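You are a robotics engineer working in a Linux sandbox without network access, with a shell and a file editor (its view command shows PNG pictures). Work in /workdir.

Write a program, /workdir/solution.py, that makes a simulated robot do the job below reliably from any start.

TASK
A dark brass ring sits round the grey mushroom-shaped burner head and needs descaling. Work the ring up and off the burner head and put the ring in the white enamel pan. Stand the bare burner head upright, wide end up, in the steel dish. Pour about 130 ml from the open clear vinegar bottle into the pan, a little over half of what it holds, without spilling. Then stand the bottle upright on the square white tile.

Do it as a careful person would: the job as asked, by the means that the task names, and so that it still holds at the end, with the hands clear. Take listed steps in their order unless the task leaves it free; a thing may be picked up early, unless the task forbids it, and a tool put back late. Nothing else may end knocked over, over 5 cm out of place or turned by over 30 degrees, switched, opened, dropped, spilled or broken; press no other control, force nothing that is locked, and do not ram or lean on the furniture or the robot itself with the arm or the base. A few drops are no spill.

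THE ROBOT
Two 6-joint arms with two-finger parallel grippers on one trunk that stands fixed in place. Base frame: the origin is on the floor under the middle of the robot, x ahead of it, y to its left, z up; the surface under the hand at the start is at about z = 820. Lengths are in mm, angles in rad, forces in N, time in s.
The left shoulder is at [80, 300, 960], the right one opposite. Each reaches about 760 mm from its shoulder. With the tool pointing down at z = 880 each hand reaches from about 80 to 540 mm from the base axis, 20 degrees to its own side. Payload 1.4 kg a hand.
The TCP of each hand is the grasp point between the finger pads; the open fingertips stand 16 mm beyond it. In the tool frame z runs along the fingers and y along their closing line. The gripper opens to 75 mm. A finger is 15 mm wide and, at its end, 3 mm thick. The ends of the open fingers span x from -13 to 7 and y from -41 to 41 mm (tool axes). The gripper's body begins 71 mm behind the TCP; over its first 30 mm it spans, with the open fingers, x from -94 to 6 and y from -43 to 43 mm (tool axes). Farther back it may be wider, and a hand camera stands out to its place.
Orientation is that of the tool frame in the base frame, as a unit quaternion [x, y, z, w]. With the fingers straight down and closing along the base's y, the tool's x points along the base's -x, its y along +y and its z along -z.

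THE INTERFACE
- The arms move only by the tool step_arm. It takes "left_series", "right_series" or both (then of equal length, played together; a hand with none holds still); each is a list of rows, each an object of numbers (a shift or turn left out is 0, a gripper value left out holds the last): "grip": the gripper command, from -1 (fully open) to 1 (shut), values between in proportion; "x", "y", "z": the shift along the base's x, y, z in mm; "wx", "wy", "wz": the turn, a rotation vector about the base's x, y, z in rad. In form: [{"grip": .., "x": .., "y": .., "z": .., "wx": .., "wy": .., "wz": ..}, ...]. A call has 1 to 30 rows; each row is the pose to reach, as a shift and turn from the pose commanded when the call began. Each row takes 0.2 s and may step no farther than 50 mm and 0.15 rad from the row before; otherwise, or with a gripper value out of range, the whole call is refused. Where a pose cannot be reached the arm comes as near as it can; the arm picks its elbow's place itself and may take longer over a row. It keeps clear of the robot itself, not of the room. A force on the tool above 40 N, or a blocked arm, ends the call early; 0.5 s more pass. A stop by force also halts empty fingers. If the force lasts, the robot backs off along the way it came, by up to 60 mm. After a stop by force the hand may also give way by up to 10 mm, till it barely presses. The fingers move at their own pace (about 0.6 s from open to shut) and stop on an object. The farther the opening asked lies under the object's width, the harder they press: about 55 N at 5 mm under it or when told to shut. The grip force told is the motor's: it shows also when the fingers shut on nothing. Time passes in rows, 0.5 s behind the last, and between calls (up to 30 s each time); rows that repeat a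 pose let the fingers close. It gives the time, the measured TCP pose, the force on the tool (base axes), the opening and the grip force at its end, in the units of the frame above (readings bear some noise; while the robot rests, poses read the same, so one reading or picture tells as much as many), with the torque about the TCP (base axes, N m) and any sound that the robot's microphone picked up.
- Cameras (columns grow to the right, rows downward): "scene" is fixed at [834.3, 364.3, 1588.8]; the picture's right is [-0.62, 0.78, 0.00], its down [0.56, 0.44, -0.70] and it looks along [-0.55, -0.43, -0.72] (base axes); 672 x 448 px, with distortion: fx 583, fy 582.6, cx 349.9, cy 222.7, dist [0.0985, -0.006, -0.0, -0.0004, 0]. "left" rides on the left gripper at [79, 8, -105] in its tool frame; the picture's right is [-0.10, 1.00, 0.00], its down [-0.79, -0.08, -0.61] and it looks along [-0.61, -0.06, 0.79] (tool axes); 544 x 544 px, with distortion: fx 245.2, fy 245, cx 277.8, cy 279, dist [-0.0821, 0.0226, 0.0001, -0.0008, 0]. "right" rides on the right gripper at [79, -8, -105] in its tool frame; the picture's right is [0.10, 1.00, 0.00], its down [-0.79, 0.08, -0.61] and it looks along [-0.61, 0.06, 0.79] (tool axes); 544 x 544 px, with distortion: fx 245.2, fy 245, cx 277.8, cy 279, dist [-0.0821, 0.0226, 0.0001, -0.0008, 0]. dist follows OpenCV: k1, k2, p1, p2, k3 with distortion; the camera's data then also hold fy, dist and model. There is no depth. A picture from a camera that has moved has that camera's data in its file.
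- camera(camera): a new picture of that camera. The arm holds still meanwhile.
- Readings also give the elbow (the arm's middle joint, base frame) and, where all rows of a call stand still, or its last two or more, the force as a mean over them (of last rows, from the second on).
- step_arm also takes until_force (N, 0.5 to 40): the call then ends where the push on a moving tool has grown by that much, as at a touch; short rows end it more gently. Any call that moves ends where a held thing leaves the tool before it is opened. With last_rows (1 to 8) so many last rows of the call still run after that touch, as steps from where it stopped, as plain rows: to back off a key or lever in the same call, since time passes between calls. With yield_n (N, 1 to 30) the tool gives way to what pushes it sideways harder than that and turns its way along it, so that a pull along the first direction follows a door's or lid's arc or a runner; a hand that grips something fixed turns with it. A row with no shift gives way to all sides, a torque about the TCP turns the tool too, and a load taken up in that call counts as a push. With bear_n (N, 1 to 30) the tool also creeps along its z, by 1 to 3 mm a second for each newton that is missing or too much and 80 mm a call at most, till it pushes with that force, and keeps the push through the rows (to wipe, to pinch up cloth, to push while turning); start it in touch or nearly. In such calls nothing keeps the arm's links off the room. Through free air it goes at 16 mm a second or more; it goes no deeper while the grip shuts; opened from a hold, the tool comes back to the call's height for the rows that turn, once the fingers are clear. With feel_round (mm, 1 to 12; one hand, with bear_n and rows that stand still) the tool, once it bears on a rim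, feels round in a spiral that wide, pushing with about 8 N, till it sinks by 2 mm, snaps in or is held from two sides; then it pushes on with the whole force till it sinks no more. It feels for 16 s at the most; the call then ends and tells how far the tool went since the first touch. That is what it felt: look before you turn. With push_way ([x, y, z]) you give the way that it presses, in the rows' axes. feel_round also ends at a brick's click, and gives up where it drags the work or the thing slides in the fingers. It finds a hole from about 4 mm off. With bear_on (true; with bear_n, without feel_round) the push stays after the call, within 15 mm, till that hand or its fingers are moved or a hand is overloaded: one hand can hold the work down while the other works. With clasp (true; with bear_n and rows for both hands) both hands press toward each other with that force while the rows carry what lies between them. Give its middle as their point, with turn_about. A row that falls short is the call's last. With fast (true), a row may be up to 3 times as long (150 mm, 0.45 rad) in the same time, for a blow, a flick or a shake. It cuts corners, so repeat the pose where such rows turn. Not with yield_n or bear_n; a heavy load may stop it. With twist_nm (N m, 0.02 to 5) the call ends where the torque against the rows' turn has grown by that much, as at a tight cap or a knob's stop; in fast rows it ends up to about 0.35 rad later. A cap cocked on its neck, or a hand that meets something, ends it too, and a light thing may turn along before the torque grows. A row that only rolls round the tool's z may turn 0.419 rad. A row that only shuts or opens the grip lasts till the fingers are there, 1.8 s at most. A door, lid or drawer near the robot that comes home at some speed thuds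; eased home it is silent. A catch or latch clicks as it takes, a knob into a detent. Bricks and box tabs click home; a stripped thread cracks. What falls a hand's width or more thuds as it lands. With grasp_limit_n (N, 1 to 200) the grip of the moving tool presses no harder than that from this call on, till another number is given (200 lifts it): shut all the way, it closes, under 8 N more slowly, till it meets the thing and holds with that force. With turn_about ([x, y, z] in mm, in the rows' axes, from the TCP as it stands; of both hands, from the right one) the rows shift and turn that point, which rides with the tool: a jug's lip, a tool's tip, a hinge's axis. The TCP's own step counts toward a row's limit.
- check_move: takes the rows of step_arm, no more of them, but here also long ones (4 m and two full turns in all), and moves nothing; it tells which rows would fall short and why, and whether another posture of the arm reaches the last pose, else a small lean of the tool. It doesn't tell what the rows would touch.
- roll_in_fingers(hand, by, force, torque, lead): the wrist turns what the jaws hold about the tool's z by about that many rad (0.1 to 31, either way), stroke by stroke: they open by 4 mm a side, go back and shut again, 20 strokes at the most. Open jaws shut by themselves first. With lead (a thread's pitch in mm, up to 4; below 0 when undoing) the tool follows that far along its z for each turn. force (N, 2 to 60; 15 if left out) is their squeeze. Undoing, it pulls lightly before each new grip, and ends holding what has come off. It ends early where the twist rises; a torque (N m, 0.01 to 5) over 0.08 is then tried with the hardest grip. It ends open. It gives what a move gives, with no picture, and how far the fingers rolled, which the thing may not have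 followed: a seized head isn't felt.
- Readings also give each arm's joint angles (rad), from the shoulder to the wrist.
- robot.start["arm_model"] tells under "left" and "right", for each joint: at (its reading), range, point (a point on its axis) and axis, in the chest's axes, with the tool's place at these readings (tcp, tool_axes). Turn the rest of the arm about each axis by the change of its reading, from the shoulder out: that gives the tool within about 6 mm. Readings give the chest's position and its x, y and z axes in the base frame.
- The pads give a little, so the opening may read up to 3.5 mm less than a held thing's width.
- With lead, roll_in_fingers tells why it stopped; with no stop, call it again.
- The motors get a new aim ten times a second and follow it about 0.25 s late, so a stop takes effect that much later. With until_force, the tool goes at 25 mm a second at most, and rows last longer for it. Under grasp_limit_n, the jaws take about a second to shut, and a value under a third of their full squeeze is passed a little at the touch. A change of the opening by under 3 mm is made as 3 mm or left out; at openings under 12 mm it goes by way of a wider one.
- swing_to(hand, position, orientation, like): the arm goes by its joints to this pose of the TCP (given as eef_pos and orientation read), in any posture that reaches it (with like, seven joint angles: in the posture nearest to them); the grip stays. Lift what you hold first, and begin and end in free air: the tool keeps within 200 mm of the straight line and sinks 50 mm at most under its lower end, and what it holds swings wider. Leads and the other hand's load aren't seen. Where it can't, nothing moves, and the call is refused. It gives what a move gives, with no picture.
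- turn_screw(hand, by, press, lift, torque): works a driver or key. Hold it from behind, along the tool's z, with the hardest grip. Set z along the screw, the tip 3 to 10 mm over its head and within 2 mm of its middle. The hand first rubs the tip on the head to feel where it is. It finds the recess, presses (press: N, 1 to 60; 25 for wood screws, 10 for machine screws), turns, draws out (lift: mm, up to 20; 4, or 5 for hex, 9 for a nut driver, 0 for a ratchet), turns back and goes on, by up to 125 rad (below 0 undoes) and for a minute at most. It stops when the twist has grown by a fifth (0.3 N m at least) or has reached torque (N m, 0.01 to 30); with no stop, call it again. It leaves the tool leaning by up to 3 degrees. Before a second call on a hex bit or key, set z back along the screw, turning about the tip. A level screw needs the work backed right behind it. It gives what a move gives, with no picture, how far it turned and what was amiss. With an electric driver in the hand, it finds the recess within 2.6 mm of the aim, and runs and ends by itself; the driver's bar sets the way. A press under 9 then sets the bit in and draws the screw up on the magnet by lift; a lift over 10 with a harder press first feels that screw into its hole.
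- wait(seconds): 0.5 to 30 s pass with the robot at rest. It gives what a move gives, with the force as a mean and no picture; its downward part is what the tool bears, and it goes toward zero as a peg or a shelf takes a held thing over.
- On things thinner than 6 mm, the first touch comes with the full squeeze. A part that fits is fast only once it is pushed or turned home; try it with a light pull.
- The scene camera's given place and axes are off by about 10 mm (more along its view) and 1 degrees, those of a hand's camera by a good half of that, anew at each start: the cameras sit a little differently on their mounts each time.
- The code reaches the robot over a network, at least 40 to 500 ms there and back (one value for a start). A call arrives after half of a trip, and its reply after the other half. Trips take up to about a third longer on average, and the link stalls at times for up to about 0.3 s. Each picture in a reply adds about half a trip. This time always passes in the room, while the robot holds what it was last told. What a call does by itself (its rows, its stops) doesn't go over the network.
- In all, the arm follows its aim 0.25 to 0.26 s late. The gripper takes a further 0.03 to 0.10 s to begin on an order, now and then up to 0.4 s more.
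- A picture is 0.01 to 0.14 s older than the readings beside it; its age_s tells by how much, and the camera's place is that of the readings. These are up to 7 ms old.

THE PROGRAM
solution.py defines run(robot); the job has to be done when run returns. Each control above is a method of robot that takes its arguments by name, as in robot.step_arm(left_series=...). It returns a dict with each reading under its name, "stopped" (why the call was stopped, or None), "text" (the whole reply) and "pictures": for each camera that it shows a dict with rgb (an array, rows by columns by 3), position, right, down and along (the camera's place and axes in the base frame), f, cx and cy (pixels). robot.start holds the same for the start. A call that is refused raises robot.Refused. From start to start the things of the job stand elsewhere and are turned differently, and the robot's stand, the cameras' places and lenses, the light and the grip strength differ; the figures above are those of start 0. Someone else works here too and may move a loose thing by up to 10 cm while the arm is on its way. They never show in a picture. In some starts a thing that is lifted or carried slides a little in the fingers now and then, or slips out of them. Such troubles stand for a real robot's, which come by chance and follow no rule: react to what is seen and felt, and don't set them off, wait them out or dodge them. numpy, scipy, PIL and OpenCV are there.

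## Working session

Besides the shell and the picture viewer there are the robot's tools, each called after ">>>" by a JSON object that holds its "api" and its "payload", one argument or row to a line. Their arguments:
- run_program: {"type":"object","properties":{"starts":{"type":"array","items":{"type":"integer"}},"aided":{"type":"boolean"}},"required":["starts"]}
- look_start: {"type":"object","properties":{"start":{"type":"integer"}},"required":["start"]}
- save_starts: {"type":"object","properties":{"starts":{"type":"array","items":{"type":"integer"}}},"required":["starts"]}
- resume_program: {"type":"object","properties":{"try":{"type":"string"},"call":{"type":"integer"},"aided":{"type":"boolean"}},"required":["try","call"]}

Start 0 reads:
clock: 0.0
left_eef_pos: [397.8, 303.0, 885.2]
left_orientation: [-0.001, 1.0, 0.003, 0.002]
left_force: [-0.2, -0.1, 0.6]
left_torque: [0.02, -0.05, -0.02]
left_grip_width: 75.0
left_grasp_force: 0.1
left_joint angles: [-0.005, 0.466, 0.0, 1.627, 1.045, 1.576, -0.003]
left_elbow: [197.8, 301.1, 1196.2]
right_eef_pos: [398.0, -302.0, 884.2]
right_orientation: [0.0, 1.0, -0.002, 0.002]
right_force: [-0.3, 0.1, 0.6]
right_torque: [0.02, 0.0, 0.04]
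right_grip_width: 75.0
right_grasp_force: 0.0
right_joint angles: [-0.003, 0.468, 0.0, 1.628, 1.044, 1.574, -0.003]
right_elbow: [198.9, -301.1, 1196.0]
chest position: [-0.0, 0.0, 960.0]
chest axes: [[1.0, 0.0, 0.0], [0.0, 1.0, 0.0], [0.0, 0.0, 1.0]]
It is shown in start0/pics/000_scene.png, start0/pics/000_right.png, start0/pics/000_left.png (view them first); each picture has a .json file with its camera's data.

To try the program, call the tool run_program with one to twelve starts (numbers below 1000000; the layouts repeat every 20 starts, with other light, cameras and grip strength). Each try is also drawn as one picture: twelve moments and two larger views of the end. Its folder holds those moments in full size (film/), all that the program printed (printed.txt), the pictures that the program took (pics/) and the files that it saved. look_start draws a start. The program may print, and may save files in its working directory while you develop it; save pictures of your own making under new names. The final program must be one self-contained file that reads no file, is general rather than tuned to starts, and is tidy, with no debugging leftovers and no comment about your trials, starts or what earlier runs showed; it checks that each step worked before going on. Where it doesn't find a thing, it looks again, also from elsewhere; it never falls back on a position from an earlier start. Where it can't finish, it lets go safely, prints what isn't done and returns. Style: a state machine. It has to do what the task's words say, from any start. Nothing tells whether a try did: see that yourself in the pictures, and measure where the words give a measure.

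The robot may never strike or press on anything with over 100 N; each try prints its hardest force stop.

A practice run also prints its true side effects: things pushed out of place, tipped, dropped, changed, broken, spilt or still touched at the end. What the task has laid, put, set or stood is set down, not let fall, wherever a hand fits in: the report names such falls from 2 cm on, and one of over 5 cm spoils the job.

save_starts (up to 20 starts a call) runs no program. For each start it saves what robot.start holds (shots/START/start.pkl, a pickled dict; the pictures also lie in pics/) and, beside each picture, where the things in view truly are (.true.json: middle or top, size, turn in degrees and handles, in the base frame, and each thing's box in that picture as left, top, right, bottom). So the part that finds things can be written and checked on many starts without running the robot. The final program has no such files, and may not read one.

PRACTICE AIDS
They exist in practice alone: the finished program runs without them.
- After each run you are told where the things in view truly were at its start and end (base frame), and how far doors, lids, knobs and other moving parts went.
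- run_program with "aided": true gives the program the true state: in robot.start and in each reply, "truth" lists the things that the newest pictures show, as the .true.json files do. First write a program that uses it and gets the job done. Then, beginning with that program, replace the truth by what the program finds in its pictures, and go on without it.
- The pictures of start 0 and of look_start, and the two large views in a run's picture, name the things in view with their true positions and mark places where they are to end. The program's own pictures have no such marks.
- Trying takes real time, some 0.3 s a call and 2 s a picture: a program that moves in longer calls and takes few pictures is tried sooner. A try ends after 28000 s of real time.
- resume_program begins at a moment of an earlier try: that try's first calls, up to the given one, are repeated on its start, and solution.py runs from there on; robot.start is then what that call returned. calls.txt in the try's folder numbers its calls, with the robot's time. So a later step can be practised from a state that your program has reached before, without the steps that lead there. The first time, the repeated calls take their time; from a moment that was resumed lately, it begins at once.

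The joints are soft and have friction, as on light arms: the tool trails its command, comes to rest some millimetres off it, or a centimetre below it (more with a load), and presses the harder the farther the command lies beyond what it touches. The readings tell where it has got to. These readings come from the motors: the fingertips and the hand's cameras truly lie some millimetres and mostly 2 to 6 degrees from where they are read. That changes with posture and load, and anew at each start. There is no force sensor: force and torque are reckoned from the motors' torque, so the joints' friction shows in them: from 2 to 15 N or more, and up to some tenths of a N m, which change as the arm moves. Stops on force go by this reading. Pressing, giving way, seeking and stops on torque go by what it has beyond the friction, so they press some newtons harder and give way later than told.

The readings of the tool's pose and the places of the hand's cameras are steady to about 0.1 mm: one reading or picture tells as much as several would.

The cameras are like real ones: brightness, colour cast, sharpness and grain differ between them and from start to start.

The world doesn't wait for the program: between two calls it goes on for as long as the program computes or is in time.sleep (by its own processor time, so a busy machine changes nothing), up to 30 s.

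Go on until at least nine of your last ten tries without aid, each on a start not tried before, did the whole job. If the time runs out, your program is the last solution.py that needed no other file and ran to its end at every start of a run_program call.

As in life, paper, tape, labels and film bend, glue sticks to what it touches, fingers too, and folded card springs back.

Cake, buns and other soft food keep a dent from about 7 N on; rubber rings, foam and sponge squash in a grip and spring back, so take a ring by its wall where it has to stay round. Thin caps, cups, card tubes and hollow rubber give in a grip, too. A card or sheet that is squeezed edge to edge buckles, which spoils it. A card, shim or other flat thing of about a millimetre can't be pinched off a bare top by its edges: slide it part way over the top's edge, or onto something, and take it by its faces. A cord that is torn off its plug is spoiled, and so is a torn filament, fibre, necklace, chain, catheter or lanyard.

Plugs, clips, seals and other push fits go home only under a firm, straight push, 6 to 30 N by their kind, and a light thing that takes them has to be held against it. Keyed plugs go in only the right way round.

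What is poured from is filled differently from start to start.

```bash
cd /workdir; ls -laR . | head -50; cat start0/pics/*.json; nproc; free -g; python3 -c "import cv2, scipy, numpy; print(cv2.__version__, scipy.__version__, numpy.__version__)"; pip list 2>/dev/null
```

```text
.:
total 16
drwxr-xr-x  4 agent agent 4096 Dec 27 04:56 .
drwxr-xr-x 22 root  root  4096 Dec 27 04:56 ..
drwxr-xr-x  2 agent agent 4096 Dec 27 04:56 pics
drwxr-xr-x  3 agent agent 4096 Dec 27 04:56 start0

./pics:
total 8
drwxr-xr-x 2 agent agent 4096 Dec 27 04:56 .
drwxr-xr-x 4 agent agent 4096 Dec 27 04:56 ..

./start0:
total 12
drwxr-xr-x 3 agent agent 4096 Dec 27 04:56 .
drwxr-xr-x 4 agent agent 4096 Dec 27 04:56 ..
drwxr-xr-x 2 agent agent 4096 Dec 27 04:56 pics

./start0/pics:
total 1248
drwxr-xr-x 2 agent agent   4096 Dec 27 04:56 .
drwxr-xr-x 3 agent agent   4096 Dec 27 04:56 ..
-rw-r--r-- 1 agent agent    275 Jan  1  1970 000_left.json
-rw-r--r-- 1 agent agent 435095 Jan  1  1970 000_left.png
-rw-r--r-- 1 agent agent    275 Jan  1  1970 000_right.json
-rw-r--r-- 1 agent agent 398042 Jan  1  1970 000_right.png
-rw-r--r-- 1 agent agent    271 Jan  1  1970 000_scene.json
-rw-r--r-- 1 agent agent 416243 Jan  1  1970 000_scene.png
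{"position": [318.0, 309.8, 990.9], "right": [0.0961, 0.9953, 0.0053], "down": [0.7849, -0.0791, 0.6147], "along": [0.6122, -0.0549, -0.7888], "f": 245.2, "cx": 277.8, "cy": 279.0, "fy": 245.0, "dist": [-0.0821, 0.0226, 0.0001, -0.0008, 0], "model": "radial", "age_s": 0.023}{"position": [317.8, -308.6, 989.3], "right": [-0.0975, 0.9952, -0.0037], "down": [0.7856, 0.0792, 0.6137], "along": [0.611, 0.0569, -0.7895], "f": 245.2, "cx": 277.8, "cy": 279.0, "fy": 245.0, "dist": [-0.0821, 0.0226, 0.0001, -0.0008, 0], "model": "radial", "age_s": 0.049}{"position": [834.3, 364.3, 1588.8], "right": [-0.6206, 0.7841, 0.0], "down": [0.5615, 0.4444, -0.698], "along": [-0.5473, -0.4332, -0.7161], "f": 583.0, "cx": 349.9, "cy": 222.7, "fy": 582.6, "dist": [0.0985, -0.006, -0.0, -0.0004, 0], "model": "radial", "age_s": 0.037}2
               total        used        free      shared  buff/cache   available
Mem:               3           0           3           0           0           3
Swap:              0           0           0
4.12.0 1.16.1 2.3.5
```

View /workdir/start0/pics/000_scene.png

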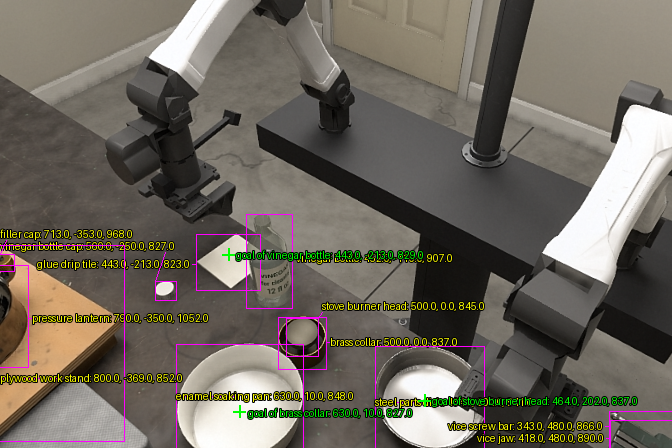

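View /workdir/start0/pics/000_left.png

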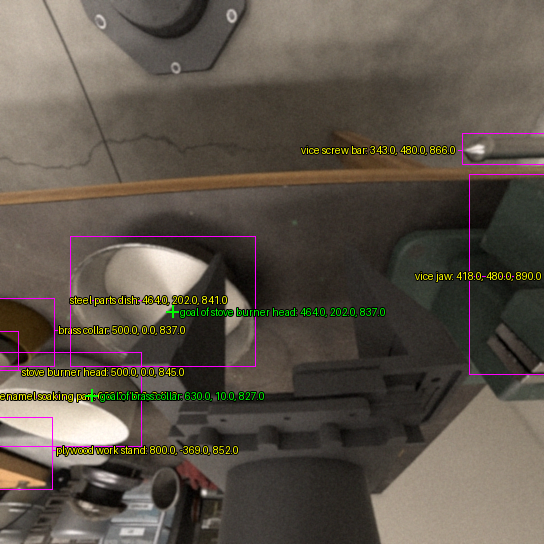

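View /workdir/start0/pics/000_right.png

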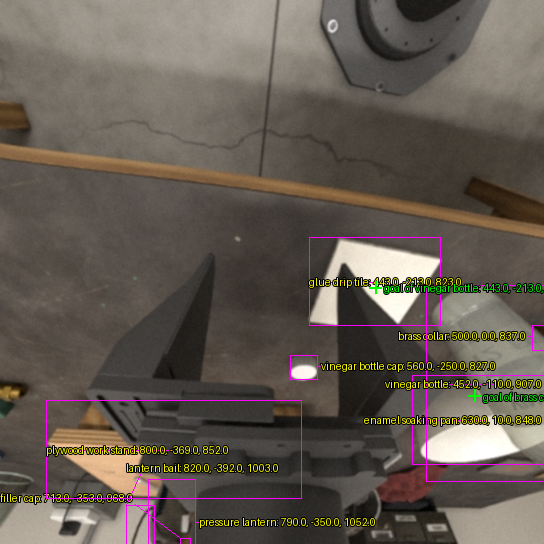

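>>> {"api": "save_starts", "payload": {
  "starts": [0,1,2,3,4,5,6,7,8,9,10,11,12,13,14,15,16,17,18,19]
}}

```text
shots/0: start.pkl, pics/000_scene.true.json, pics/000_right.true.json, pics/000_left.true.json
shots/1: start.pkl, pics/000_scene.true.json, pics/000_right.true.json, pics/000_left.true.json
shots/2: start.pkl, pics/000_scene.true.json, pics/000_right.true.json, pics/000_left.true.json
shots/3: start.pkl, pics/000_scene.true.json, pics/000_right.true.json, pics/000_left.true.json
shots/4: start.pkl, pics/000_scene.true.json, pics/000_right.true.json, pics/000_left.true.json
shots/5: start.pkl, pics/000_scene.true.json, pics/000_right.true.json, pics/000_left.true.json
shots/6: start.pkl, pics/000_scene.true.json, pics/000_right.true.json, pics/000_left.true.json
shots/7: start.pkl, pics/000_scene.true.json, pics/000_right.true.json, pics/000_left.true.json
shots/8: start.pkl, pics/000_scene.true.json, pics/000_right.true.json, pics/000_left.true.json
shots/9: start.pkl, pics/000_scene.true.json, pics/000_right.true.json, pics/000_left.true.json
shots/10: start.pkl, pics/000_scene.true.json, pics/000_right.true.json, pics/000_left.true.json
shots/11: start.pkl, pics/000_scene.true.json, pics/000_right.true.json, pics/000_left.true.json
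shots/12: start.pkl, pics/000_scene.true.json, pics/000_right.true.json, pics/000_left.true.json
shots/13: start.pkl, pics/000_scene.true.json, pics/000_right.true.json, pics/000_left.true.json
shots/14: start.pkl, pics/000_scene.true.json, pics/000_right.true.json, pics/000_left.true.json
shots/15: start.pkl, pics/000_scene.true.json, pics/000_right.true.json, pics/000_left.true.json
shots/16: start.pkl, pics/000_scene.true.json, pics/000_right.true.json, pics/000_left.true.json
shots/17: start.pkl, pics/000_scene.true.json, pics/000_right.true.json, pics/000_left.true.json
shots/18: start.pkl, pics/000_scene.true.json, pics/000_right.true.json, pics/000_left.true.json
shots/19: start.pkl, pics/000_scene.true.json, pics/000_right.true.json, pics/000_left.true.json
```

```bash
cd /workdir; ls shots/0 shots/0/pics; cat shots/0/pics/000_scene.true.json; echo; python3 -c "
import pickle
d=pickle.load(open('shots/0/start.pkl','rb'))
for k,v in d.items():
    if k=='pictures':
        for c,p in v.items(): print(c,{a:(b if a!='rgb' else b.shape) for a,b in p.items()})
    else: print(k,repr(v))
"
```

```text
shots/0:
pics
start.pkl

shots/0/pics:
000_left.json
000_left.png
000_left.true.json
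000_right.json
000_right.png
000_right.true.json
000_scene.json
000_scene.png
000_scene.true.json
{"time_s": 0.0, "things": [{"name": "brass collar", "centre": [500.0, 0.0, 837.0], "size": [70.0, 67.0, 35.0], "yaw": -90.0, "tilt": 0, "foot_top_z": [820.0, 855.0], "box": [278, 317, 326, 369]}, {"name": "enamel soaking pan", "centre": [630.0, 10.0, 848.0], "size": [164.0, 160.0, 55.0], "yaw": -90.0, "tilt": 0, "foot_top_z": [820.0, 875.0], "box": [176, 344, 303, 454]}, {"name": "stove burner head", "centre": [500.0, 0.0, 845.0], "size": [48.0, 48.0, 50.0], "yaw": -90.0, "tilt": 0, "foot_top_z": [820.0, 870.0], "box": [286, 318, 318, 356]}, {"name": "steel parts dish", "centre": [464.0, 202.0, 841.0], "size": [150.0, 146.0, 42.0], "yaw": -96.0, "tilt": 0, "foot_top_z": [820.0, 862.0], "box": [375, 346, 484, 453]}, {"name": "vinegar bottle", "centre": [452.0, -110.0, 907.0], "size": [62.0, 62.0, 175.0], "yaw": -109.0, "tilt": 0, "foot_top_z": [820.0, 995.0], "box": [246, 214, 292, 308]}, {"name": "glue drip tile", "centre": [443.0, -213.0, 823.0], "size": [90.0, 90.0, 6.0], "yaw": -93.0, "tilt": 0, "foot_top_z": [820.0, 826.0], "box": [196, 234, 260, 290]}, {"name": "vice jaw", "centre": [418.0, 480.0, 890.0], "moves": "slides", "axis": [-1.0, 0.0, 0.0], "now": 0.0, "shut_open": [0.0, 80.0], "box": [610, 420, 705, 460]}, {"name": "vinegar bottle cap", "centre": [560.0, -250.0, 827.0], "size": [30.0, 30.0, 14.0], "yaw": -90.0, "tilt": 0, "foot_top_z": [820.0, 834.0], "box": [155, 281, 176, 300]}, {"name": "vice screw bar", "centre": [343.0, 480.0, 866.0], "handles": [[341.0, 480.0, 866.0]], "moves": "turns", "axis": [-1.0, 0.0, 0.0], "pivot": [359.0, 480.0, 866.0], "now": 0.0, "shut_open": [0.0, 200.0], "box": [609, 411, 695, 453]}, {"name": "filler cap", "centre": [713.0, -353.0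, 968.0], "size": [22.0, 22.0, 18.0], "yaw": -90.0, "tilt": 0, "foot_top_z": [959.0, 977.0], "box": [-2, 254, 14, 271]}, {"name": "pressure lantern", "centre": [790.0, -350.0, 1052.0], "size": [151.0, 171.0, 334.0], "yaw": -90.0, "tilt": 0, "foot_top_z": [885.0, 1219.0], "box": [-3, 265, 28, 367]}, {"name": "plywood work stand", "centre": [800.0, -369.0, 852.0], "size": [340.0, 260.0, 65.0], "yaw": -84.0, "tilt": 0, "foot_top_z": [820.0, 885.0], "box": [-5, 245, 124, 441]}, {"name": "lantern bail", "centre": [820.0, -392.0, 1003.0], "handles": [[836.0, -419.0, 918.0]], "moves": "turns", "axis": [-0.89, -0.46, 0.0], "pivot": [800.0, -350.0, 1122.0], "now": -0.0, "shut_open": [0.0, 160.0]}]}
stopped None
text 'clock: 0.0\nleft_eef_pos: [397.8, 303.0, 885.2]\nleft_orientation: [-0.001, 1.0, 0.003, 0.002]\nleft_force: [-0.2, -0.1, 0.6]\nleft_torque: [0.02, -0.05, -0.02]\nleft_grip_width: 75.0\nleft_grasp_force: 0.1\nleft_joint angles: [-0.005, 0.466, 0.0, 1.627, 1.045, 1.576, -0.003]\nleft_elbow: [197.8, 301.1, 1196.2]\nright_eef_pos: [398.0, -302.0, 884.2]\nright_orientation: [0.0, 1.0, -0.002, 0.002]\nright_force: [-0.3, 0.1, 0.6]\nright_torque: [0.02, 0.0, 0.04]\nright_grip_width: 75.0\nright_grasp_force: 0.0\nright_joint angles: [-0.003, 0.468, 0.0, 1.628, 1.044, 1.574, -0.003]\nright_elbow: [198.9, -301.1, 1196.0]\nchest position: [-0.0, 0.0, 960.0]\nchest axes: [[1.0, 0.0, 0.0], [0.0, 1.0, 0.0], [0.0, 0.0, 1.0]]'
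clock 0.0
left_eef_pos [397.8, 303.0, 885.2]
left_orientation [-0.001, 1.0, 0.003, 0.002]
left_force [-0.2, -0.1, 0.6]
left_torque [0.02, -0.05, -0.02]
left_grip_width 75.0
left_grasp_force 0.1
left_joint angles [-0.005, 0.466, 0.0, 1.627, 1.045, 1.576, -0.003]
left_elbow [197.8, 301.1, 1196.2]
right_eef_pos [398.0, -302.0, 884.2]
right_orientation [0.0, 1.0, -0.002, 0.002]
right_force [-0.3, 0.1, 0.6]
right_torque [0.02, 0.0, 0.04]
right_grip_width 75.0
right_grasp_force 0.0
right_joint angles [-0.003, 0.468, 0.0, 1.628, 1.044, 1.574, -0.003]
right_elbow [198.9, -301.1, 1196.0]
chest position [-0.0, 0.0, 960.0]
chest axes [[1.0, 0.0, 0.0], [0.0, 1.0, 0.0], [0.0, 0.0, 1.0]]
scene {'position': array([ 834.3,  364.3, 1588.8]), 'right': array([-0.6206,  0.7841,  0.    ]), 'down': array([ 0.5615,  0.4444, -0.698 ]), 'along': array([-0.5473, -0.4332, -0.7161]), 'f': 583.0, 'cx': 349.9, 'cy': 222.7, 'fy': 582.6, 'dist': array([ 0.0985, -0.006 , -0.    , -0.0004,  0.    ]), 'model': 'radial', 'age_s': 0.037, 'rgb': (448, 672, 3)}
right {'position': array([ 317.8, -308.6,  989.3]), 'right': array([-0.0975,  0.9952, -0.0037]), 'down': array([0.7856, 0.0792, 0.6137]), 'along': array([ 0.611 ,  0.0569, -0.7895]), 'f': 245.2, 'cx': 277.8, 'cy': 279.0, 'fy': 245.0, 'dist': array([-0.0821,  0.0226,  0.0001, -0.0008,  0.    ]), 'model': 'radial', 'age_s': 0.049, 'rgb': (544, 544, 3)}
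left {'position': array([318. , 309.8, 990.9]), 'right': array([0.0961, 0.9953, 0.0053]), 'down': array([ 0.7849, -0.0791,  0.6147]), 'along': array([ 0.6122, -0.0549, -0.7888]), 'f': 245.2, 'cx': 277.8, 'cy': 279.0, 'fy': 245.0, 'dist': array([-0.0821,  0.0226,  0.0001, -0.0008,  0.    ]), 'model': 'radial', 'age_s': 0.023, 'rgb': (544, 544, 3)}
arm_model {'left': {'at': [-0.00506, 0.46548, 0.0, 1.62682, 1.04545, 1.57638, -0.00384], 'range': [[-2.58309, 3.01942], [-1.53589, 2.05949], [0.0, 0.0], [0.03491, 3.05433], [-1.53589, 1.53589], [0.03491, 3.10669], [-2.05949, 2.05949]], 'point': [[60.0, 300.0, -40.9], [80.0, 300.1, 0.0], [80.0, 300.1, 0.0], [198.5, 300.7, 235.9], [440.8, 301.9, 165.9], [480.6, 302.1, 92.1], [441.2, 302.1, 56.6]], 'axis': [[0.0, 0.0, -1.0], [-0.005, 1.0, 0.0], [0.0, 0.0, 0.0], [-0.005, 1.0, 0.0], [-0.005, 1.0, 0.0], [1.0, 0.005, 0.004], [-0.0039, -0.0057, 1.0]], 'slides': [False, False, False, False, False, False, False], 'tcp': [397.8, 302.8, -74.6], 'tool_axes': [[-1.0, -0.0012, -0.004], [-0.0012, 1.0, 0.0057], [0.0039, 0.0057, -1.0]]}, 'right': {'at': [-0.00384, 0.4681, 0.0, 1.62769, 1.04301, 1.57341, -0.00384], 'range': [[-2.58309, 3.01942], [-1.53589, 2.05949], [0.0, 0.0], [0.03491, 3.05433], [-1.53589, 1.53589], [0.03491, 3.10669], [-2.05949, 2.05949]], 'point': [[60.0, -300.0, -40.9], [80.0, -300.1, 0.0], [80.0, -300.1, 0.0], [199.1, -300.5, 235.6], [441.2, -301.5, 164.8], [480.9, -301.6, 90.9], [441.5, -301.6, 55.5]], 'axis': [[0.0, 0.0, 1.0], [0.0039, 1.0, 0.0], [0.0, 0.0, 0.0], [0.0039, 1.0, 0.0], [0.0039, 1.0, 0.0], [-1.0, 0.0039, -0.003], [0.003, -0.0027, -1.0]], 'slides': [False, False, False, False, False, False, False], 'tcp': [397.9, -301.9, -75.7], 'tool_axes': [[-1.0, 0.0, -0.003], [0.0, 1.0, -0.0027], [0.003, -0.0027, -1.0]]}}
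```

```bash
cd /workdir; mkdir -p v; python3 -c "
import pickle,cv2,numpy as np
for g in range(5):
    ims=[]
    for s in range(g*4,g*4+4):
        d=pickle.load(open(f'shots/{s}/start.pkl','rb'))
        im=d['pictures']['scene']['rgb'][:,:,::-1].copy()
        cv2.putText(im,str(s),(5,25),0,1,(0,255,255),2)
        ims.append(im)
    cv2.imwrite(f'v/sc{g}.png',np.vstack([np.hstack(ims[:2]),np.hstack(ims[2:])]))
"
```

```text
(no output)
```

View /workdir/v/sc0.png

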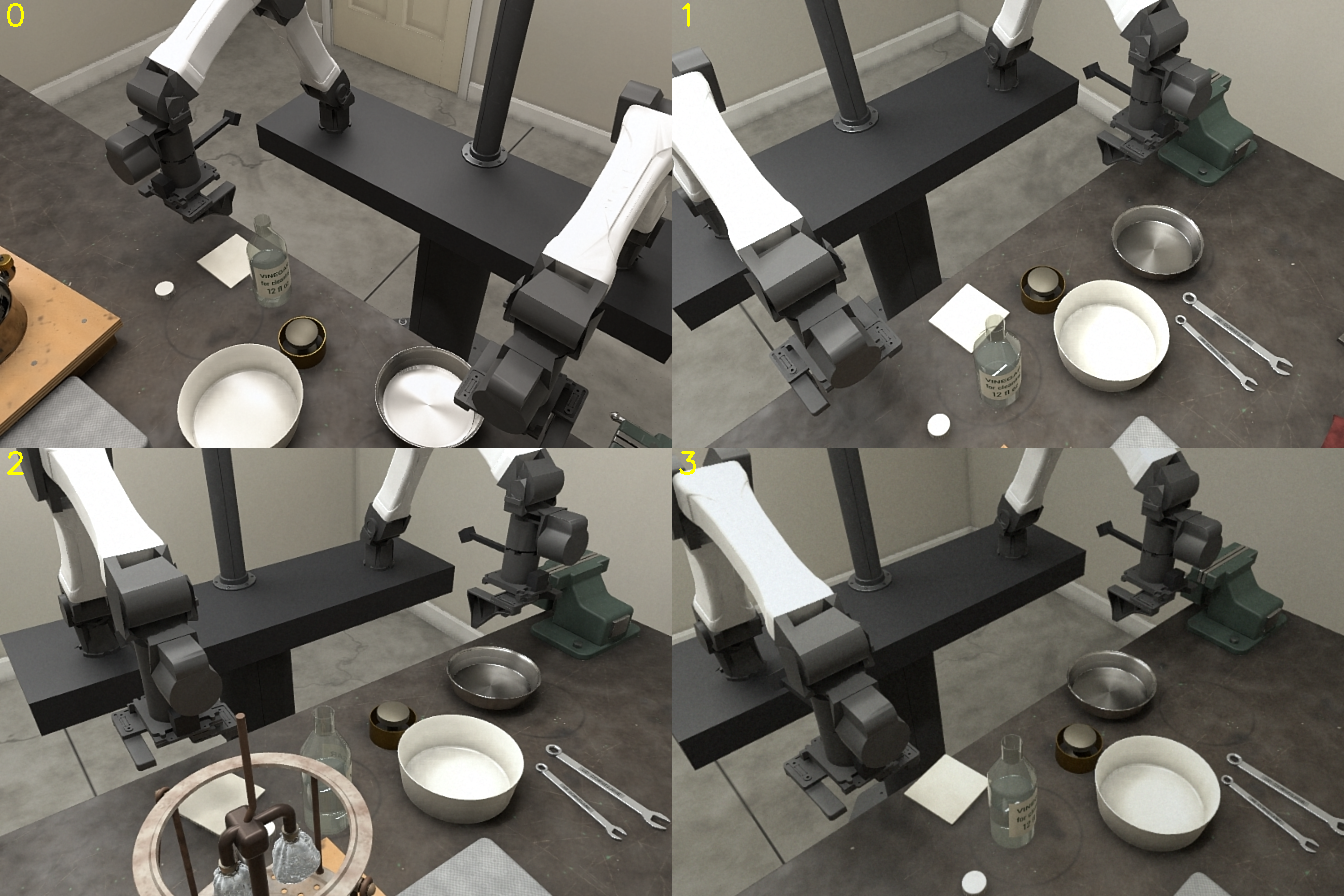

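View /workdir/v/sc1.png

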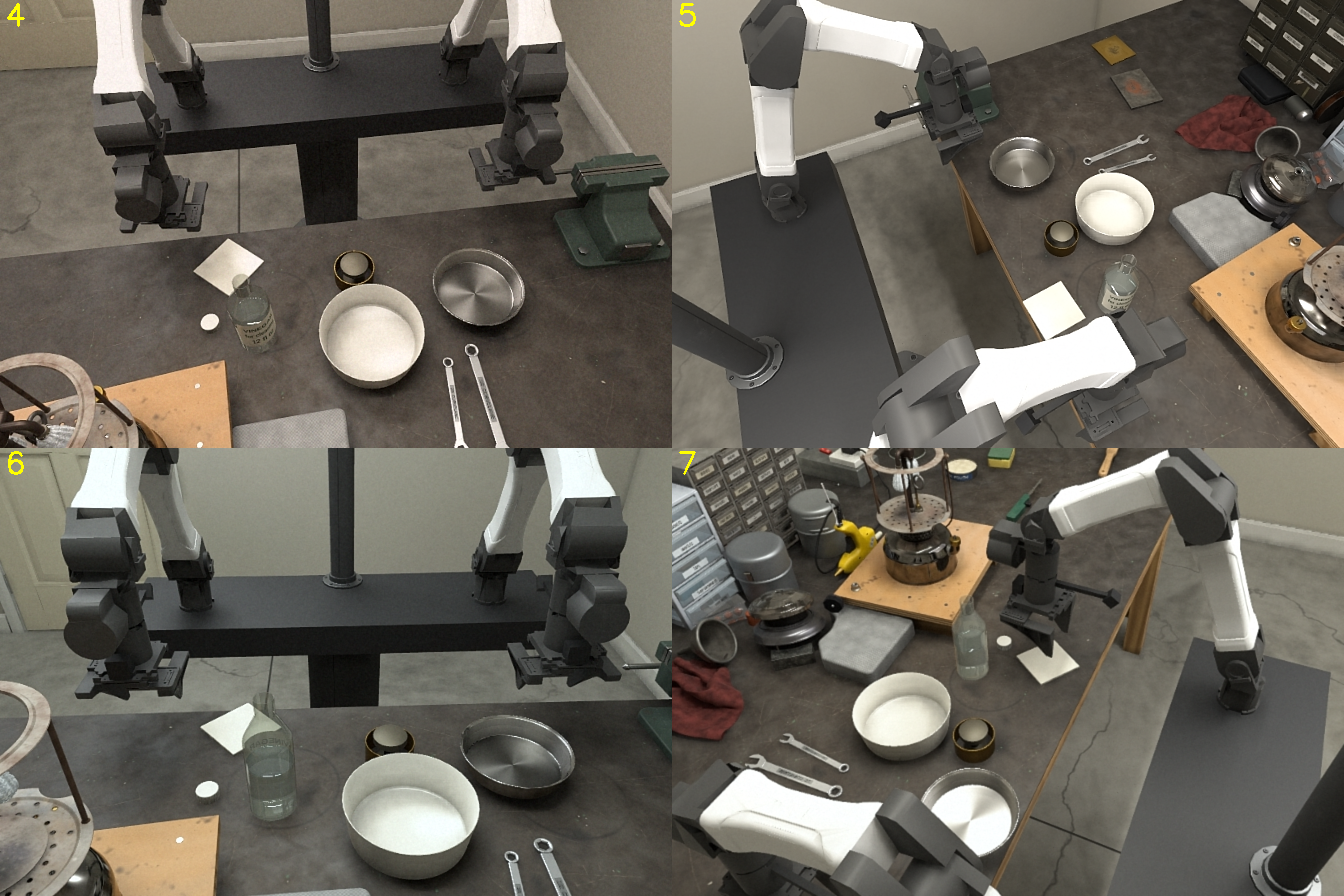

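```bash
cd /workdir; python3 -c "
import json,pickle
names=['brass collar','stove burner head','enamel soaking pan','steel parts dish','vinegar bottle','glue drip tile','vinegar bottle cap']
for s in range(20):
    T={}
    for c in ['scene','left','right']:
        for t in json.load(open(f'shots/{s}/pics/000_{c}.true.json'))['things']: T[t['name']]=t
    d=pickle.load(open(f'shots/{s}/start.pkl','rb'))
    print(s,d['pictures']['scene']['position'],d['left_eef_pos'],d['right_eef_pos'],d['chest position'])
    for n in names:
        t=T.get(n)
        if t: print('   ',n,t['centre'],t['size'],t['yaw'],t['foot_top_z'])
        else: print('   ',n,None)
    print('    other',[(n,t['centre']) for n,t in T.items() if n not in names and 'bail' not in n and 'filler' not in n])
" > v/layouts.txt; head -95 v/layouts.txt
```

```text
0 [ 834.3  364.3 1588.8] [397.8, 303.0, 885.2] [398.0, -302.0, 884.2] [-0.0, 0.0, 960.0]
    brass collar [500.0, 0.0, 837.0] [70.0, 67.0, 35.0] -90.0 [820.0, 855.0]
    stove burner head [500.0, 0.0, 845.0] [48.0, 48.0, 50.0] -90.0 [820.0, 870.0]
    enamel soaking pan [630.0, 10.0, 848.0] [164.0, 160.0, 55.0] -90.0 [820.0, 875.0]
    steel parts dish [464.0, 202.0, 841.0] [150.0, 146.0, 42.0] -96.0 [820.0, 862.0]
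    vinegar bottle [452.0, -110.0, 907.0] [62.0, 62.0, 175.0] -109.0 [820.0, 995.0]
    glue drip tile [443.0, -213.0, 823.0] [90.0, 90.0, 6.0] -93.0 [820.0, 826.0]
    vinegar bottle cap [560.0, -250.0, 827.0] [30.0, 30.0, 14.0] -90.0 [820.0, 834.0]
    other [('vice jaw', [418.0, 480.0, 890.0]), ('vice screw bar', [343.0, 480.0, 866.0]), ('pressure lantern', [790.0, -350.0, 1052.0]), ('plywood work stand', [800.0, -369.0, 852.0])]
1 [ 848.3 -359.5 1569.8] [393.8, 299.6, 890.9] [398.2, -303.0, 884.5] [0.0, 0.1, 960.1]
    brass collar [500.0, 0.0, 837.0] [70.0, 67.0, 35.0] -90.0 [820.0, 855.0]
    stove burner head [500.0, 0.0, 845.0] [48.0, 48.0, 50.0] -90.0 [820.0, 870.0]
    enamel soaking pan [630.0, 10.0, 848.0] [164.0, 160.0, 55.0] -90.0 [820.0, 875.0]
    steel parts dish [564.0, 201.0, 841.0] [150.0, 146.0, 42.0] 173.0 [820.0, 862.0]
    vinegar bottle [571.0, -153.0, 907.0] [62.0, 62.0, 175.0] 160.0 [820.0, 995.0]
    glue drip tile [453.0, -113.0, 823.0] [90.0, 90.0, 6.0] 99.0 [820.0, 826.0]
    vinegar bottle cap [560.0, -250.0, 827.0] [30.0, 30.0, 14.0] -90.0 [820.0, 834.0]
    other [('vice jaw', [418.0, 480.0, 890.0]), ('vice screw bar', [343.0, 480.0, 866.0]), ('half-inch spanner', [742.0, 170.0, 823.0]), ('three-eighths spanner', [742.0, 120.0, 823.0]), ('pressure lantern', [790.0, -350.0, 1052.0]), ('plywood work stand', [800.0, -369.0, 852.0])]
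2 [1032.5 -435.  1412.9] [397.1, 299.8, 885.6] [398.3, -299.6, 884.4] [0.0, 0.0, 960.0]
    brass collar [500.0, 0.0, 837.0] [70.0, 67.0, 35.0] -90.0 [820.0, 855.0]
    stove burner head [500.0, 0.0, 845.0] [48.0, 48.0, 50.0] -90.0 [820.0, 870.0]
    enamel soaking pan [630.0, 10.0, 848.0] [164.0, 160.0, 55.0] -90.0 [820.0, 875.0]
    steel parts dish [505.0, 202.0, 841.0] [150.0, 146.0, 42.0] -160.0 [820.0, 862.0]
    vinegar bottle [582.0, -169.0, 907.0] [62.0, 62.0, 175.0] -93.0 [820.0, 995.0]
    glue drip tile [473.0, -273.0, 823.0] [90.0, 90.0, 6.0] 113.0 [820.0, 826.0]
    vinegar bottle cap [560.0, -250.0, 827.0] [30.0, 30.0, 14.0] -90.0 [820.0, 834.0]
    other [('vice jaw', [418.0, 480.0, 890.0]), ('vice screw bar', [343.0, 480.0, 866.0]), ('half-inch spanner', [742.0, 170.0, 823.0]), ('three-eighths spanner', [742.0, 120.0, 823.0]), ('pressure lantern', [790.0, -350.0, 1052.0]), ('plywood work stand', [800.0, -369.0, 852.0]), ('looped generator tube', [780.0, -354.0, 1069.0]), ('hard foam pad', [830.0, -128.0, 840.0])]
3 [ 912.7 -453.7 1479.7] [396.9, 297.3, 886.1] [397.6, -301.1, 884.6] [-0.0, -0.1, 960.0]
    brass collar [550.0, 0.0, 837.0] [70.0, 67.0, 35.0] -90.0 [820.0, 855.0]
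    stove burner head [550.0, 0.0, 845.0] [48.0, 48.0, 50.0] -90.0 [820.0, 870.0]
    enamel soaking pan [680.0, 10.0, 848.0] [164.0, 160.0, 55.0] -90.0 [820.0, 875.0]
    steel parts dish [494.0, 136.0, 841.0] [150.0, 146.0, 42.0] 10.0 [820.0, 862.0]
    vinegar bottle [580.0, -161.0, 907.0] [62.0, 62.0, 175.0] -160.0 [820.0, 995.0]
    glue drip tile [468.0, -185.0, 823.0] [90.0, 90.0, 6.0] 103.0 [820.0, 826.0]
    vinegar bottle cap [610.0, -250.0, 827.0] [30.0, 30.0, 14.0] -90.0 [820.0, 834.0]
    other [('vice screw bar', [393.0, 480.0, 866.0]), ('vice jaw', [468.0, 480.0, 890.0]), ('half-inch spanner', [792.0, 170.0, 823.0]), ('three-eighths spanner', [792.0, 120.0, 823.0])]
4 [1012.9  -65.8 1603.8] [393.8, 299.6, 889.4] [398.1, -301.6, 884.6] [-0.2, 0.0, 960.2]
    brass collar [550.0, 0.0, 837.0] [70.0, 67.0, 35.0] -90.0 [820.0, 855.0]
    stove burner head [550.0, 0.0, 845.0] [48.0, 48.0, 50.0] -90.0 [820.0, 870.0]
    enamel soaking pan [680.0, 10.0, 848.0] [164.0, 160.0, 55.0] -90.0 [820.0, 875.0]
    steel parts dish [616.0, 201.0, 841.0] [150.0, 146.0, 42.0] 3.0 [820.0, 862.0]
    vinegar bottle [641.0, -172.0, 907.0] [62.0, 62.0, 175.0] -151.0 [820.0, 995.0]
    glue drip tile [498.0, -222.0, 823.0] [90.0, 90.0, 6.0] -43.0 [820.0, 826.0]
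    vinegar bottle cap [610.0, -250.0, 827.0] [30.0, 30.0, 14.0] -90.0 [820.0, 834.0]
    other [('vice screw bar', [393.0, 480.0, 866.0]), ('vice jaw', [468.0, 480.0, 890.0]), ('half-inch spanner', [792.0, 170.0, 823.0]), ('three-eighths spanner', [792.0, 120.0, 823.0])]
5 [ 276.5 -405.9 1643.8] [394.2, 302.5, 891.9] [397.9, -303.4, 883.2] [-0.1, 0.1, 960.0]
    brass collar [550.0, 0.0, 837.0] [70.0, 67.0, 35.0] -90.0 [820.0, 855.0]
    stove burner head [550.0, 0.0, 845.0] [48.0, 48.0, 50.0] -90.0 [820.0, 870.0]
    enamel soaking pan [680.0, 10.0, 848.0] [164.0, 160.0, 55.0] -90.0 [820.0, 875.0]
    steel parts dish [558.0, 209.0, 841.0] [150.0, 146.0, 42.0] -107.0 [820.0, 862.0]
    vinegar bottle [579.0, -163.0, 907.0] [62.0, 62.0, 175.0] 75.0 [820.0, 995.0]
    glue drip tile [466.0, -130.0, 823.0] [90.0, 90.0, 6.0] 4.0 [820.0, 826.0]
    vinegar bottle cap [610.0, -250.0, 827.0] [30.0, 30.0, 14.0] -90.0 [820.0, 834.0]
    other [('vice screw bar', [393.0, 480.0, 866.0]), ('vice jaw', [468.0, 480.0, 890.0]), ('half-inch spanner', [792.0, 170.0, 823.0]), ('three-eighths spanner', [792.0, 120.0, 823.0])]
6 [1124.   -31.1 1379.6] [397.0, 299.9, 885.2] [397.6, -301.1, 884.4] [0.1, 0.0, 960.1]
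    brass collar [500.0, 50.0, 837.0] [70.0, 67.0, 35.0] -90.0 [820.0, 855.0]
    stove burner head [500.0, 50.0, 845.0] [48.0, 48.0, 50.0] -90.0 [820.0, 870.0]
    enamel soaking pan [630.0, 60.0, 848.0] [164.0, 160.0, 55.0] -90.0 [820.0, 875.0]
    steel parts dish [530.0, 220.0, 841.0] [150.0, 146.0, 42.0] -90.0 [820.0, 862.0]
    vinegar bottle [580.0, -111.0, 907.0] [62.0, 62.0, 175.0] 6.0 [820.0, 995.0]
    glue drip tile [421.0, -173.0, 823.0] [90.0, 90.0, 6.0] -138.0 [820.0, 826.0]
    vinegar bottle cap [560.0, -200.0, 827.0] [30.0, 30.0, 14.0] -90.0 [820.0, 834.0]
    other [('vice jaw', [418.0, 530.0, 890.0]), ('vice screw bar', [343.0, 530.0, 866.0]), ('half-inch spanner', [742.0, 220.0, 823.0]), ('three-eighths spanner', [742.0, 170.0, 823.0]), ('plywood work stand', [800.0, -319.0, 852.0]), ('pressure lantern', [790.0, -300.0, 1052.0]), ('brass hand pump', [680.0, -630.0, 830.0])]
7 [ 128.3  454.7 1614.8] [497.5, 298.4, 860.8] [396.2, -299.7, 884.3] [0.1, 0.0, 959.7]
    brass collar [450.0, -50.0, 837.0] [70.0, 67.0, 35.0] -90.0 [820.0, 855.0]
    stove burner head [450.0, -50.0, 845.0] [48.0, 48.0, 50.0] -90.0 [820.0, 870.0]
    enamel soaking pan [580.0, -40.0, 848.0] [164.0, 160.0, 55.0] -90.0 [820.0, 875.0]
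    steel parts dish [389.0, 85.0, 841.0] [150.0, 146.0, 42.0] 79.0 [820.0, 862.0]
    vinegar bottle [537.0, -213.0, 907.0] [62.0, 62.0, 175.0] 71.0 [820.0, 995.0]
    glue drip tile [411.0, -289.0, 823.0] [90.0, 90.0, 6.0] 55.0 [820.0, 826.0]
    vinegar bottle cap [510.0, -300.0, 827.0] [30.0, 30.0, 14.0] -90.0 [820.0, 834.0]
    other [('vice jaw', [368.0, 430.0, 890.0]), ('half-inch spanner', [692.0, 120.0, 823.0]), ('three-eighths spanner', [692.0, 70.0, 823.0]), ('steel stove plate', [850.0, 280.0, 824.0]), ('pressure lantern', [740.0, -400.0, 1052.0]), ('plywood work stand', [750.0, -419.0, 852.0]), ('hard foam pad', [780.0, -178.0, 840.0]), ('looped generator tube', [730.0, -404.0, 1069.0])]
8 [ 260.1  508.5 1609.7] [305.0, 301.0, 885.3] [397.8, -299.7, 884.1] [0.1, -0.1, 959.9]
    brass collar [550.0, -50.0, 837.0] [70.0, 67.0, 35.0] -90.0 [820.0, 855.0]
    stove burner head [550.0, -50.0, 845.0] [48.0, 48.0, 50.0] -90.0 [820.0, 870.0]
    enamel soaking pan [680.0, -40.0, 848.0] [164.0, 160.0, 55.0] -90.0 [820.0, 875.0]
    steel parts dish [592.0, 137.0, 841.0] [150.0, 146.0, 42.0] -180.0 [820.0, 862.0]
    vinegar bottle [620.0, -203.0, 907.0] [62.0, 62.0, 175.0] -31.0 [820.0, 995.0]
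    glue drip tile [506.0, -244.0, 823.0] [90.0, 90.0, 6.0] -68.0 [820.0, 826.0]
    vinegar bottle cap [610.0, -300.0, 827.0] [30.0, 30.0, 14.0] -90.0 [820.0, 834.0]
    other [('vice screw bar', [393.0, 430.0, 866.0]), ('vice jaw', [468.0, 430.0, 890.0])]
9 [ 901.4 -585.5 1474.3] [306.3, 300.5, 885.6] [399.2, -300.7, 884.6] [0.0, -0.0, 960.0]
    brass collar [550.0, -100.0, 837.0] [70.0, 67.0, 35.0] -90.0 [820.0, 855.0]
    stove burner head [550.0, -100.0, 845.0] [48.0, 48.0, 50.0] -90.0 [820.0, 870.0]
    enamel soaking pan [680.0, -90.0, 848.0] [164.0, 160.0, 55.0] -90.0 [820.0, 875.0]
    steel parts dish [492.0, 24.0, 841.0] [150.0, 146.0, 42.0] -176.0 [820.0, 862.0]
    vinegar bottle [655.0, -236.0, 907.0] [62.0, 62.0, 175.0] -97.0 [820.0, 995.0]
    glue drip tile [486.0, -291.0, 823.0] [90.0, 90.0, 6.0] -82.0 [820.0, 826.0]
    vinegar bottle cap [610.0, -350.0, 827.0] [30.0, 30.0, 14.0] -90.0 [820.0, 834.0]
    other [('vice screw bar', [393.0, 380.0, 866.0]), ('vice jaw', [468.0, 380.0, 890.0])]
10 [ 522.3  492.8 1635.6] [397.6, 298.5, 885.0] [397.9, -302.0, 884.3] [0.0, 0.0, 960.0]
    brass collar [500.0, 0.0, 837.0] [70.0, 67.0, 35.0] -90.0 [820.0, 855.0]
    stove burner head [500.0, 0.0, 845.0] [48.0, 48.0, 50.0] -90.0 [820.0, 870.0]
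    enamel soaking pan [630.0, 10.0, 848.0] [164.0, 160.0, 55.0] -90.0 [820.0, 875.0]
    steel parts dish [489.0, 186.0, 841.0] [150.0, 146.0, 42.0] -95.0 [820.0, 862.0]
```

```bash
cd /workdir; cat > v/plan.py <<'E'
import json,pickle,cv2,numpy as np
names=['brass collar','enamel soaking pan','steel parts dish','vinegar bottle','glue drip tile','vinegar bottle cap']
ims=[]
for s in range(20):
    T={}
    for c in ['scene','left','right']:
        for t in json.load(open(f'shots/{s}/pics/000_{c}.true.json'))['things']: T[t['name']]=t
    d=pickle.load(open(f'shots/{s}/start.pkl','rb'))
    print(s,np.round(d['pictures']['scene']['position']).astype(int),'L',np.round(d['left_eef_pos']).astype(int),'R',np.round(d['right_eef_pos']).astype(int),*[(n.split()[-1],[int(x) for x in T[n]['centre'][:2]]) for n in names[:5] if n in T], T['brass collar']['size'],T['vinegar bottle']['size'][1:],T['stove burner head']['size'][1:])
    k=0.27
    im=np.full((200,280,3),255,np.uint8)
    P=lambda x,y:(int(140-y*k),int(200-(x-200)*k))
    for n,t in T.items():
        if 'size' not in t: 
            cv2.circle(im,P(*t['centre'][:2]),3,(0,0,0),-1);continue
        x,y=t['centre'][:2]
        if n in names and 'tile' not in n or 'lantern' in n:
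            cv2.circle(im,P(x,y),int(t['size'][0]/2*k),(255,0,0) if 'bottle' in n else (0,0,0),1)
        else:
            a=np.radians(t['yaw']);R=np.array([[np.cos(a),-np.sin(a)],[np.sin(a),np.cos(a)]])
            pts=[P(*(R@np.array([i*t['size'][0]/2,j*t['size'][1]/2])+[x,y])) for i,j in [(1,1),(1,-1),(-1,-1),(-1,1)]]
            cv2.polylines(im,[np.array(pts)],True,(0,150,0))
    for h in ['left','right']: cv2.drawMarker(im,P(*d[h+'_eef_pos'][:2]),(0,0,255),markerSize=8)
    cv2.putText(im,str(s),(5,20),0,.6,(0,0,255),2);cv2.rectangle(im,(0,0),(279,199),(0,0,0))
    ims.append(im)
cv2.imwrite('v/plan.png',np.vstack([np.hstack(ims[i*5:i*5+5]) for i in range(4)]))
ims=[]
for s in range(8,20):
    d=pickle.load(open(f'shots/{s}/start.pkl','rb'))
    im=d['pictures']['scene']['rgb'][:,:,::-1].copy()
    cv2.putText(im,str(s),(5,25),0,1,(0,255,255),2)
    ims.append(cv2.resize(im,(504,336),interpolation=cv2.INTER_AREA))
cv2.imwrite('v/screst.png',np.vstack([np.hstack(ims[i*3:i*3+3]) for i in range(4)]))
E
python3 v/plan.py
```

```text
0 [ 834  364 1589] L [398 303 885] R [ 398 -302  884] ('collar', [500, 0]) ('pan', [630, 10]) ('dish', [464, 202]) ('bottle', [452, -110]) ('tile', [443, -213]) [70.0, 67.0, 35.0] [62.0, 175.0] [48.0, 50.0]
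1 [ 848 -360 1570] L [394 300 891] R [ 398 -303  884] ('collar', [500, 0]) ('pan', [630, 10]) ('dish', [564, 201]) ('bottle', [571, -153]) ('tile', [453, -113]) [70.0, 67.0, 35.0] [62.0, 175.0] [48.0, 50.0]
2 [1032 -435 1413] L [397 300 886] R [ 398 -300  884] ('collar', [500, 0]) ('pan', [630, 10]) ('dish', [505, 202]) ('bottle', [582, -169]) ('tile', [473, -273]) [70.0, 67.0, 35.0] [62.0, 175.0] [48.0, 50.0]
3 [ 913 -454 1480] L [397 297 886] R [ 398 -301  885] ('collar', [550, 0]) ('pan', [680, 10]) ('dish', [494, 136]) ('bottle', [580, -161]) ('tile', [468, -185]) [70.0, 67.0, 35.0] [62.0, 175.0] [48.0, 50.0]
4 [1013  -66 1604] L [394 300 889] R [ 398 -302  885] ('collar', [550, 0]) ('pan', [680, 10]) ('dish', [616, 201]) ('bottle', [641, -172]) ('tile', [498, -222]) [70.0, 67.0, 35.0] [62.0, 175.0] [48.0, 50.0]
5 [ 276 -406 1644] L [394 302 892] R [ 398 -303  883] ('collar', [550, 0]) ('pan', [680, 10]) ('dish', [558, 209]) ('bottle', [579, -163]) ('tile', [466, -130]) [70.0, 67.0, 35.0] [62.0, 175.0] [48.0, 50.0]
6 [1124  -31 1380] L [397 300 885] R [ 398 -301  884] ('collar', [500, 50]) ('pan', [630, 60]) ('dish', [530, 220]) ('bottle', [580, -111]) ('tile', [421, -173]) [70.0, 67.0, 35.0] [62.0, 175.0] [48.0, 50.0]
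7 [ 128  455 1615] L [498 298 861] R [ 396 -300  884] ('collar', [450, -50]) ('pan', [580, -40]) ('dish', [389, 85]) ('bottle', [537, -213]) ('tile', [411, -289]) [70.0, 67.0, 35.0] [62.0, 175.0] [48.0, 50.0]
8 [ 260  508 1610] L [305 301 885] R [ 398 -300  884] ('collar', [550, -50]) ('pan', [680, -40]) ('dish', [592, 137]) ('bottle', [620, -203]) ('tile', [506, -244]) [70.0, 67.0, 35.0] [62.0, 175.0] [48.0, 50.0]
9 [ 901 -586 1474] L [306 300 886] R [ 399 -301  885] ('collar', [550, -100]) ('pan', [680, -90]) ('dish', [492, 24]) ('bottle', [655, -236]) ('tile', [486, -291]) [70.0, 67.0, 35.0] [62.0, 175.0] [48.0, 50.0]
10 [ 522  493 1636] L [398 298 885] R [ 398 -302  884] ('collar', [500, 0]) ('pan', [630, 10]) ('dish', [489, 186]) ('bottle', [601, -164]) ('tile', [422, -264]) [70.0, 67.0, 35.0] [62.0, 175.0] [48.0, 50.0]
11 [1035  623 1683] L [398 301 884] R [ 396 -302  884] ('collar', [450, 0]) ('pan', [580, 10]) ('dish', [451, 207]) ('bottle', [573, -129]) ('tile', [375, -160]) [70.0, 67.0, 35.0] [62.0, 175.0] [48.0, 50.0]
12 [ 792  259 1637] L [395 300 889] R [ 397 -300  884] ('collar', [450, 0]) ('pan', [580, 10]) ('dish', [480, 199]) ('bottle', [523, -168]) ('tile', [367, -210]) [70.0, 67.0, 35.0] [62.0, 175.0] [48.0, 50.0]
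13 [ 668  619 1524] L [307 302 885] R [ 398 -300  884] ('collar', [550, -50]) ('pan', [680, -40]) ('dish', [545, 155]) ('bottle', [621, -176]) ('tile', [490, -277]) [70.0, 67.0, 35.0] [62.0, 175.0] [48.0, 50.0]
14 [1034 -214 1480] L [497 298 859] R [ 398 -301  884] ('collar', [500, -50]) ('pan', [630, -40]) ('dish', [452, 137]) ('bottle', [601, -232]) ('tile', [441, -198]) [70.0, 67.0, 35.0] [62.0, 175.0] [48.0, 50.0]
15 [1046   16 1538] L [388 224 885] R [ 394 -302  884] ('collar', [500, -100]) ('pan', [630, -90]) ('dish', [440, 97]) ('bottle', [612, -230]) ('tile', [461, -323]) [70.0, 67.0, 35.0] [62.0, 175.0] [48.0, 50.0]
16 [ 933  167 1577] L [398 299 885] R [ 396 -302  884] ('collar', [500, 0]) ('pan', [630, 10]) ('dish', [442, 188]) ('bottle', [569, -167]) ('tile', [418, -162]) [70.0, 67.0, 35.0] [62.0, 175.0] [48.0, 50.0]
17 [ 829  404 1553] L [498 301 872] R [ 394 -301  885] ('collar', [500, -50]) ('pan', [630, -40]) ('dish', [531, 151]) ('bottle', [599, -168]) ('tile', [443, -183]) [70.0, 67.0, 35.0] [62.0, 175.0] [48.0, 50.0]
18 [1073  369 1453] L [302 300 887] R [ 397 -299  884] ('collar', [550, -100]) ('pan', [680, -90]) ('dish', [491, 64]) ('bottle', [628, -286]) ('tile', [463, -303]) [70.0, 67.0, 35.0] [62.0, 175.0] [48.0, 50.0]
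19 [ 837  141 1671] L [499 302 879] R [ 398 -300  885] ('collar', [450, -50]) ('pan', [580, -40]) ('dish', [449, 160]) ('bottle', [504, -201]) ('tile', [384, -264]) [70.0, 67.0, 35.0] [62.0, 175.0] [48.0, 50.0]
```

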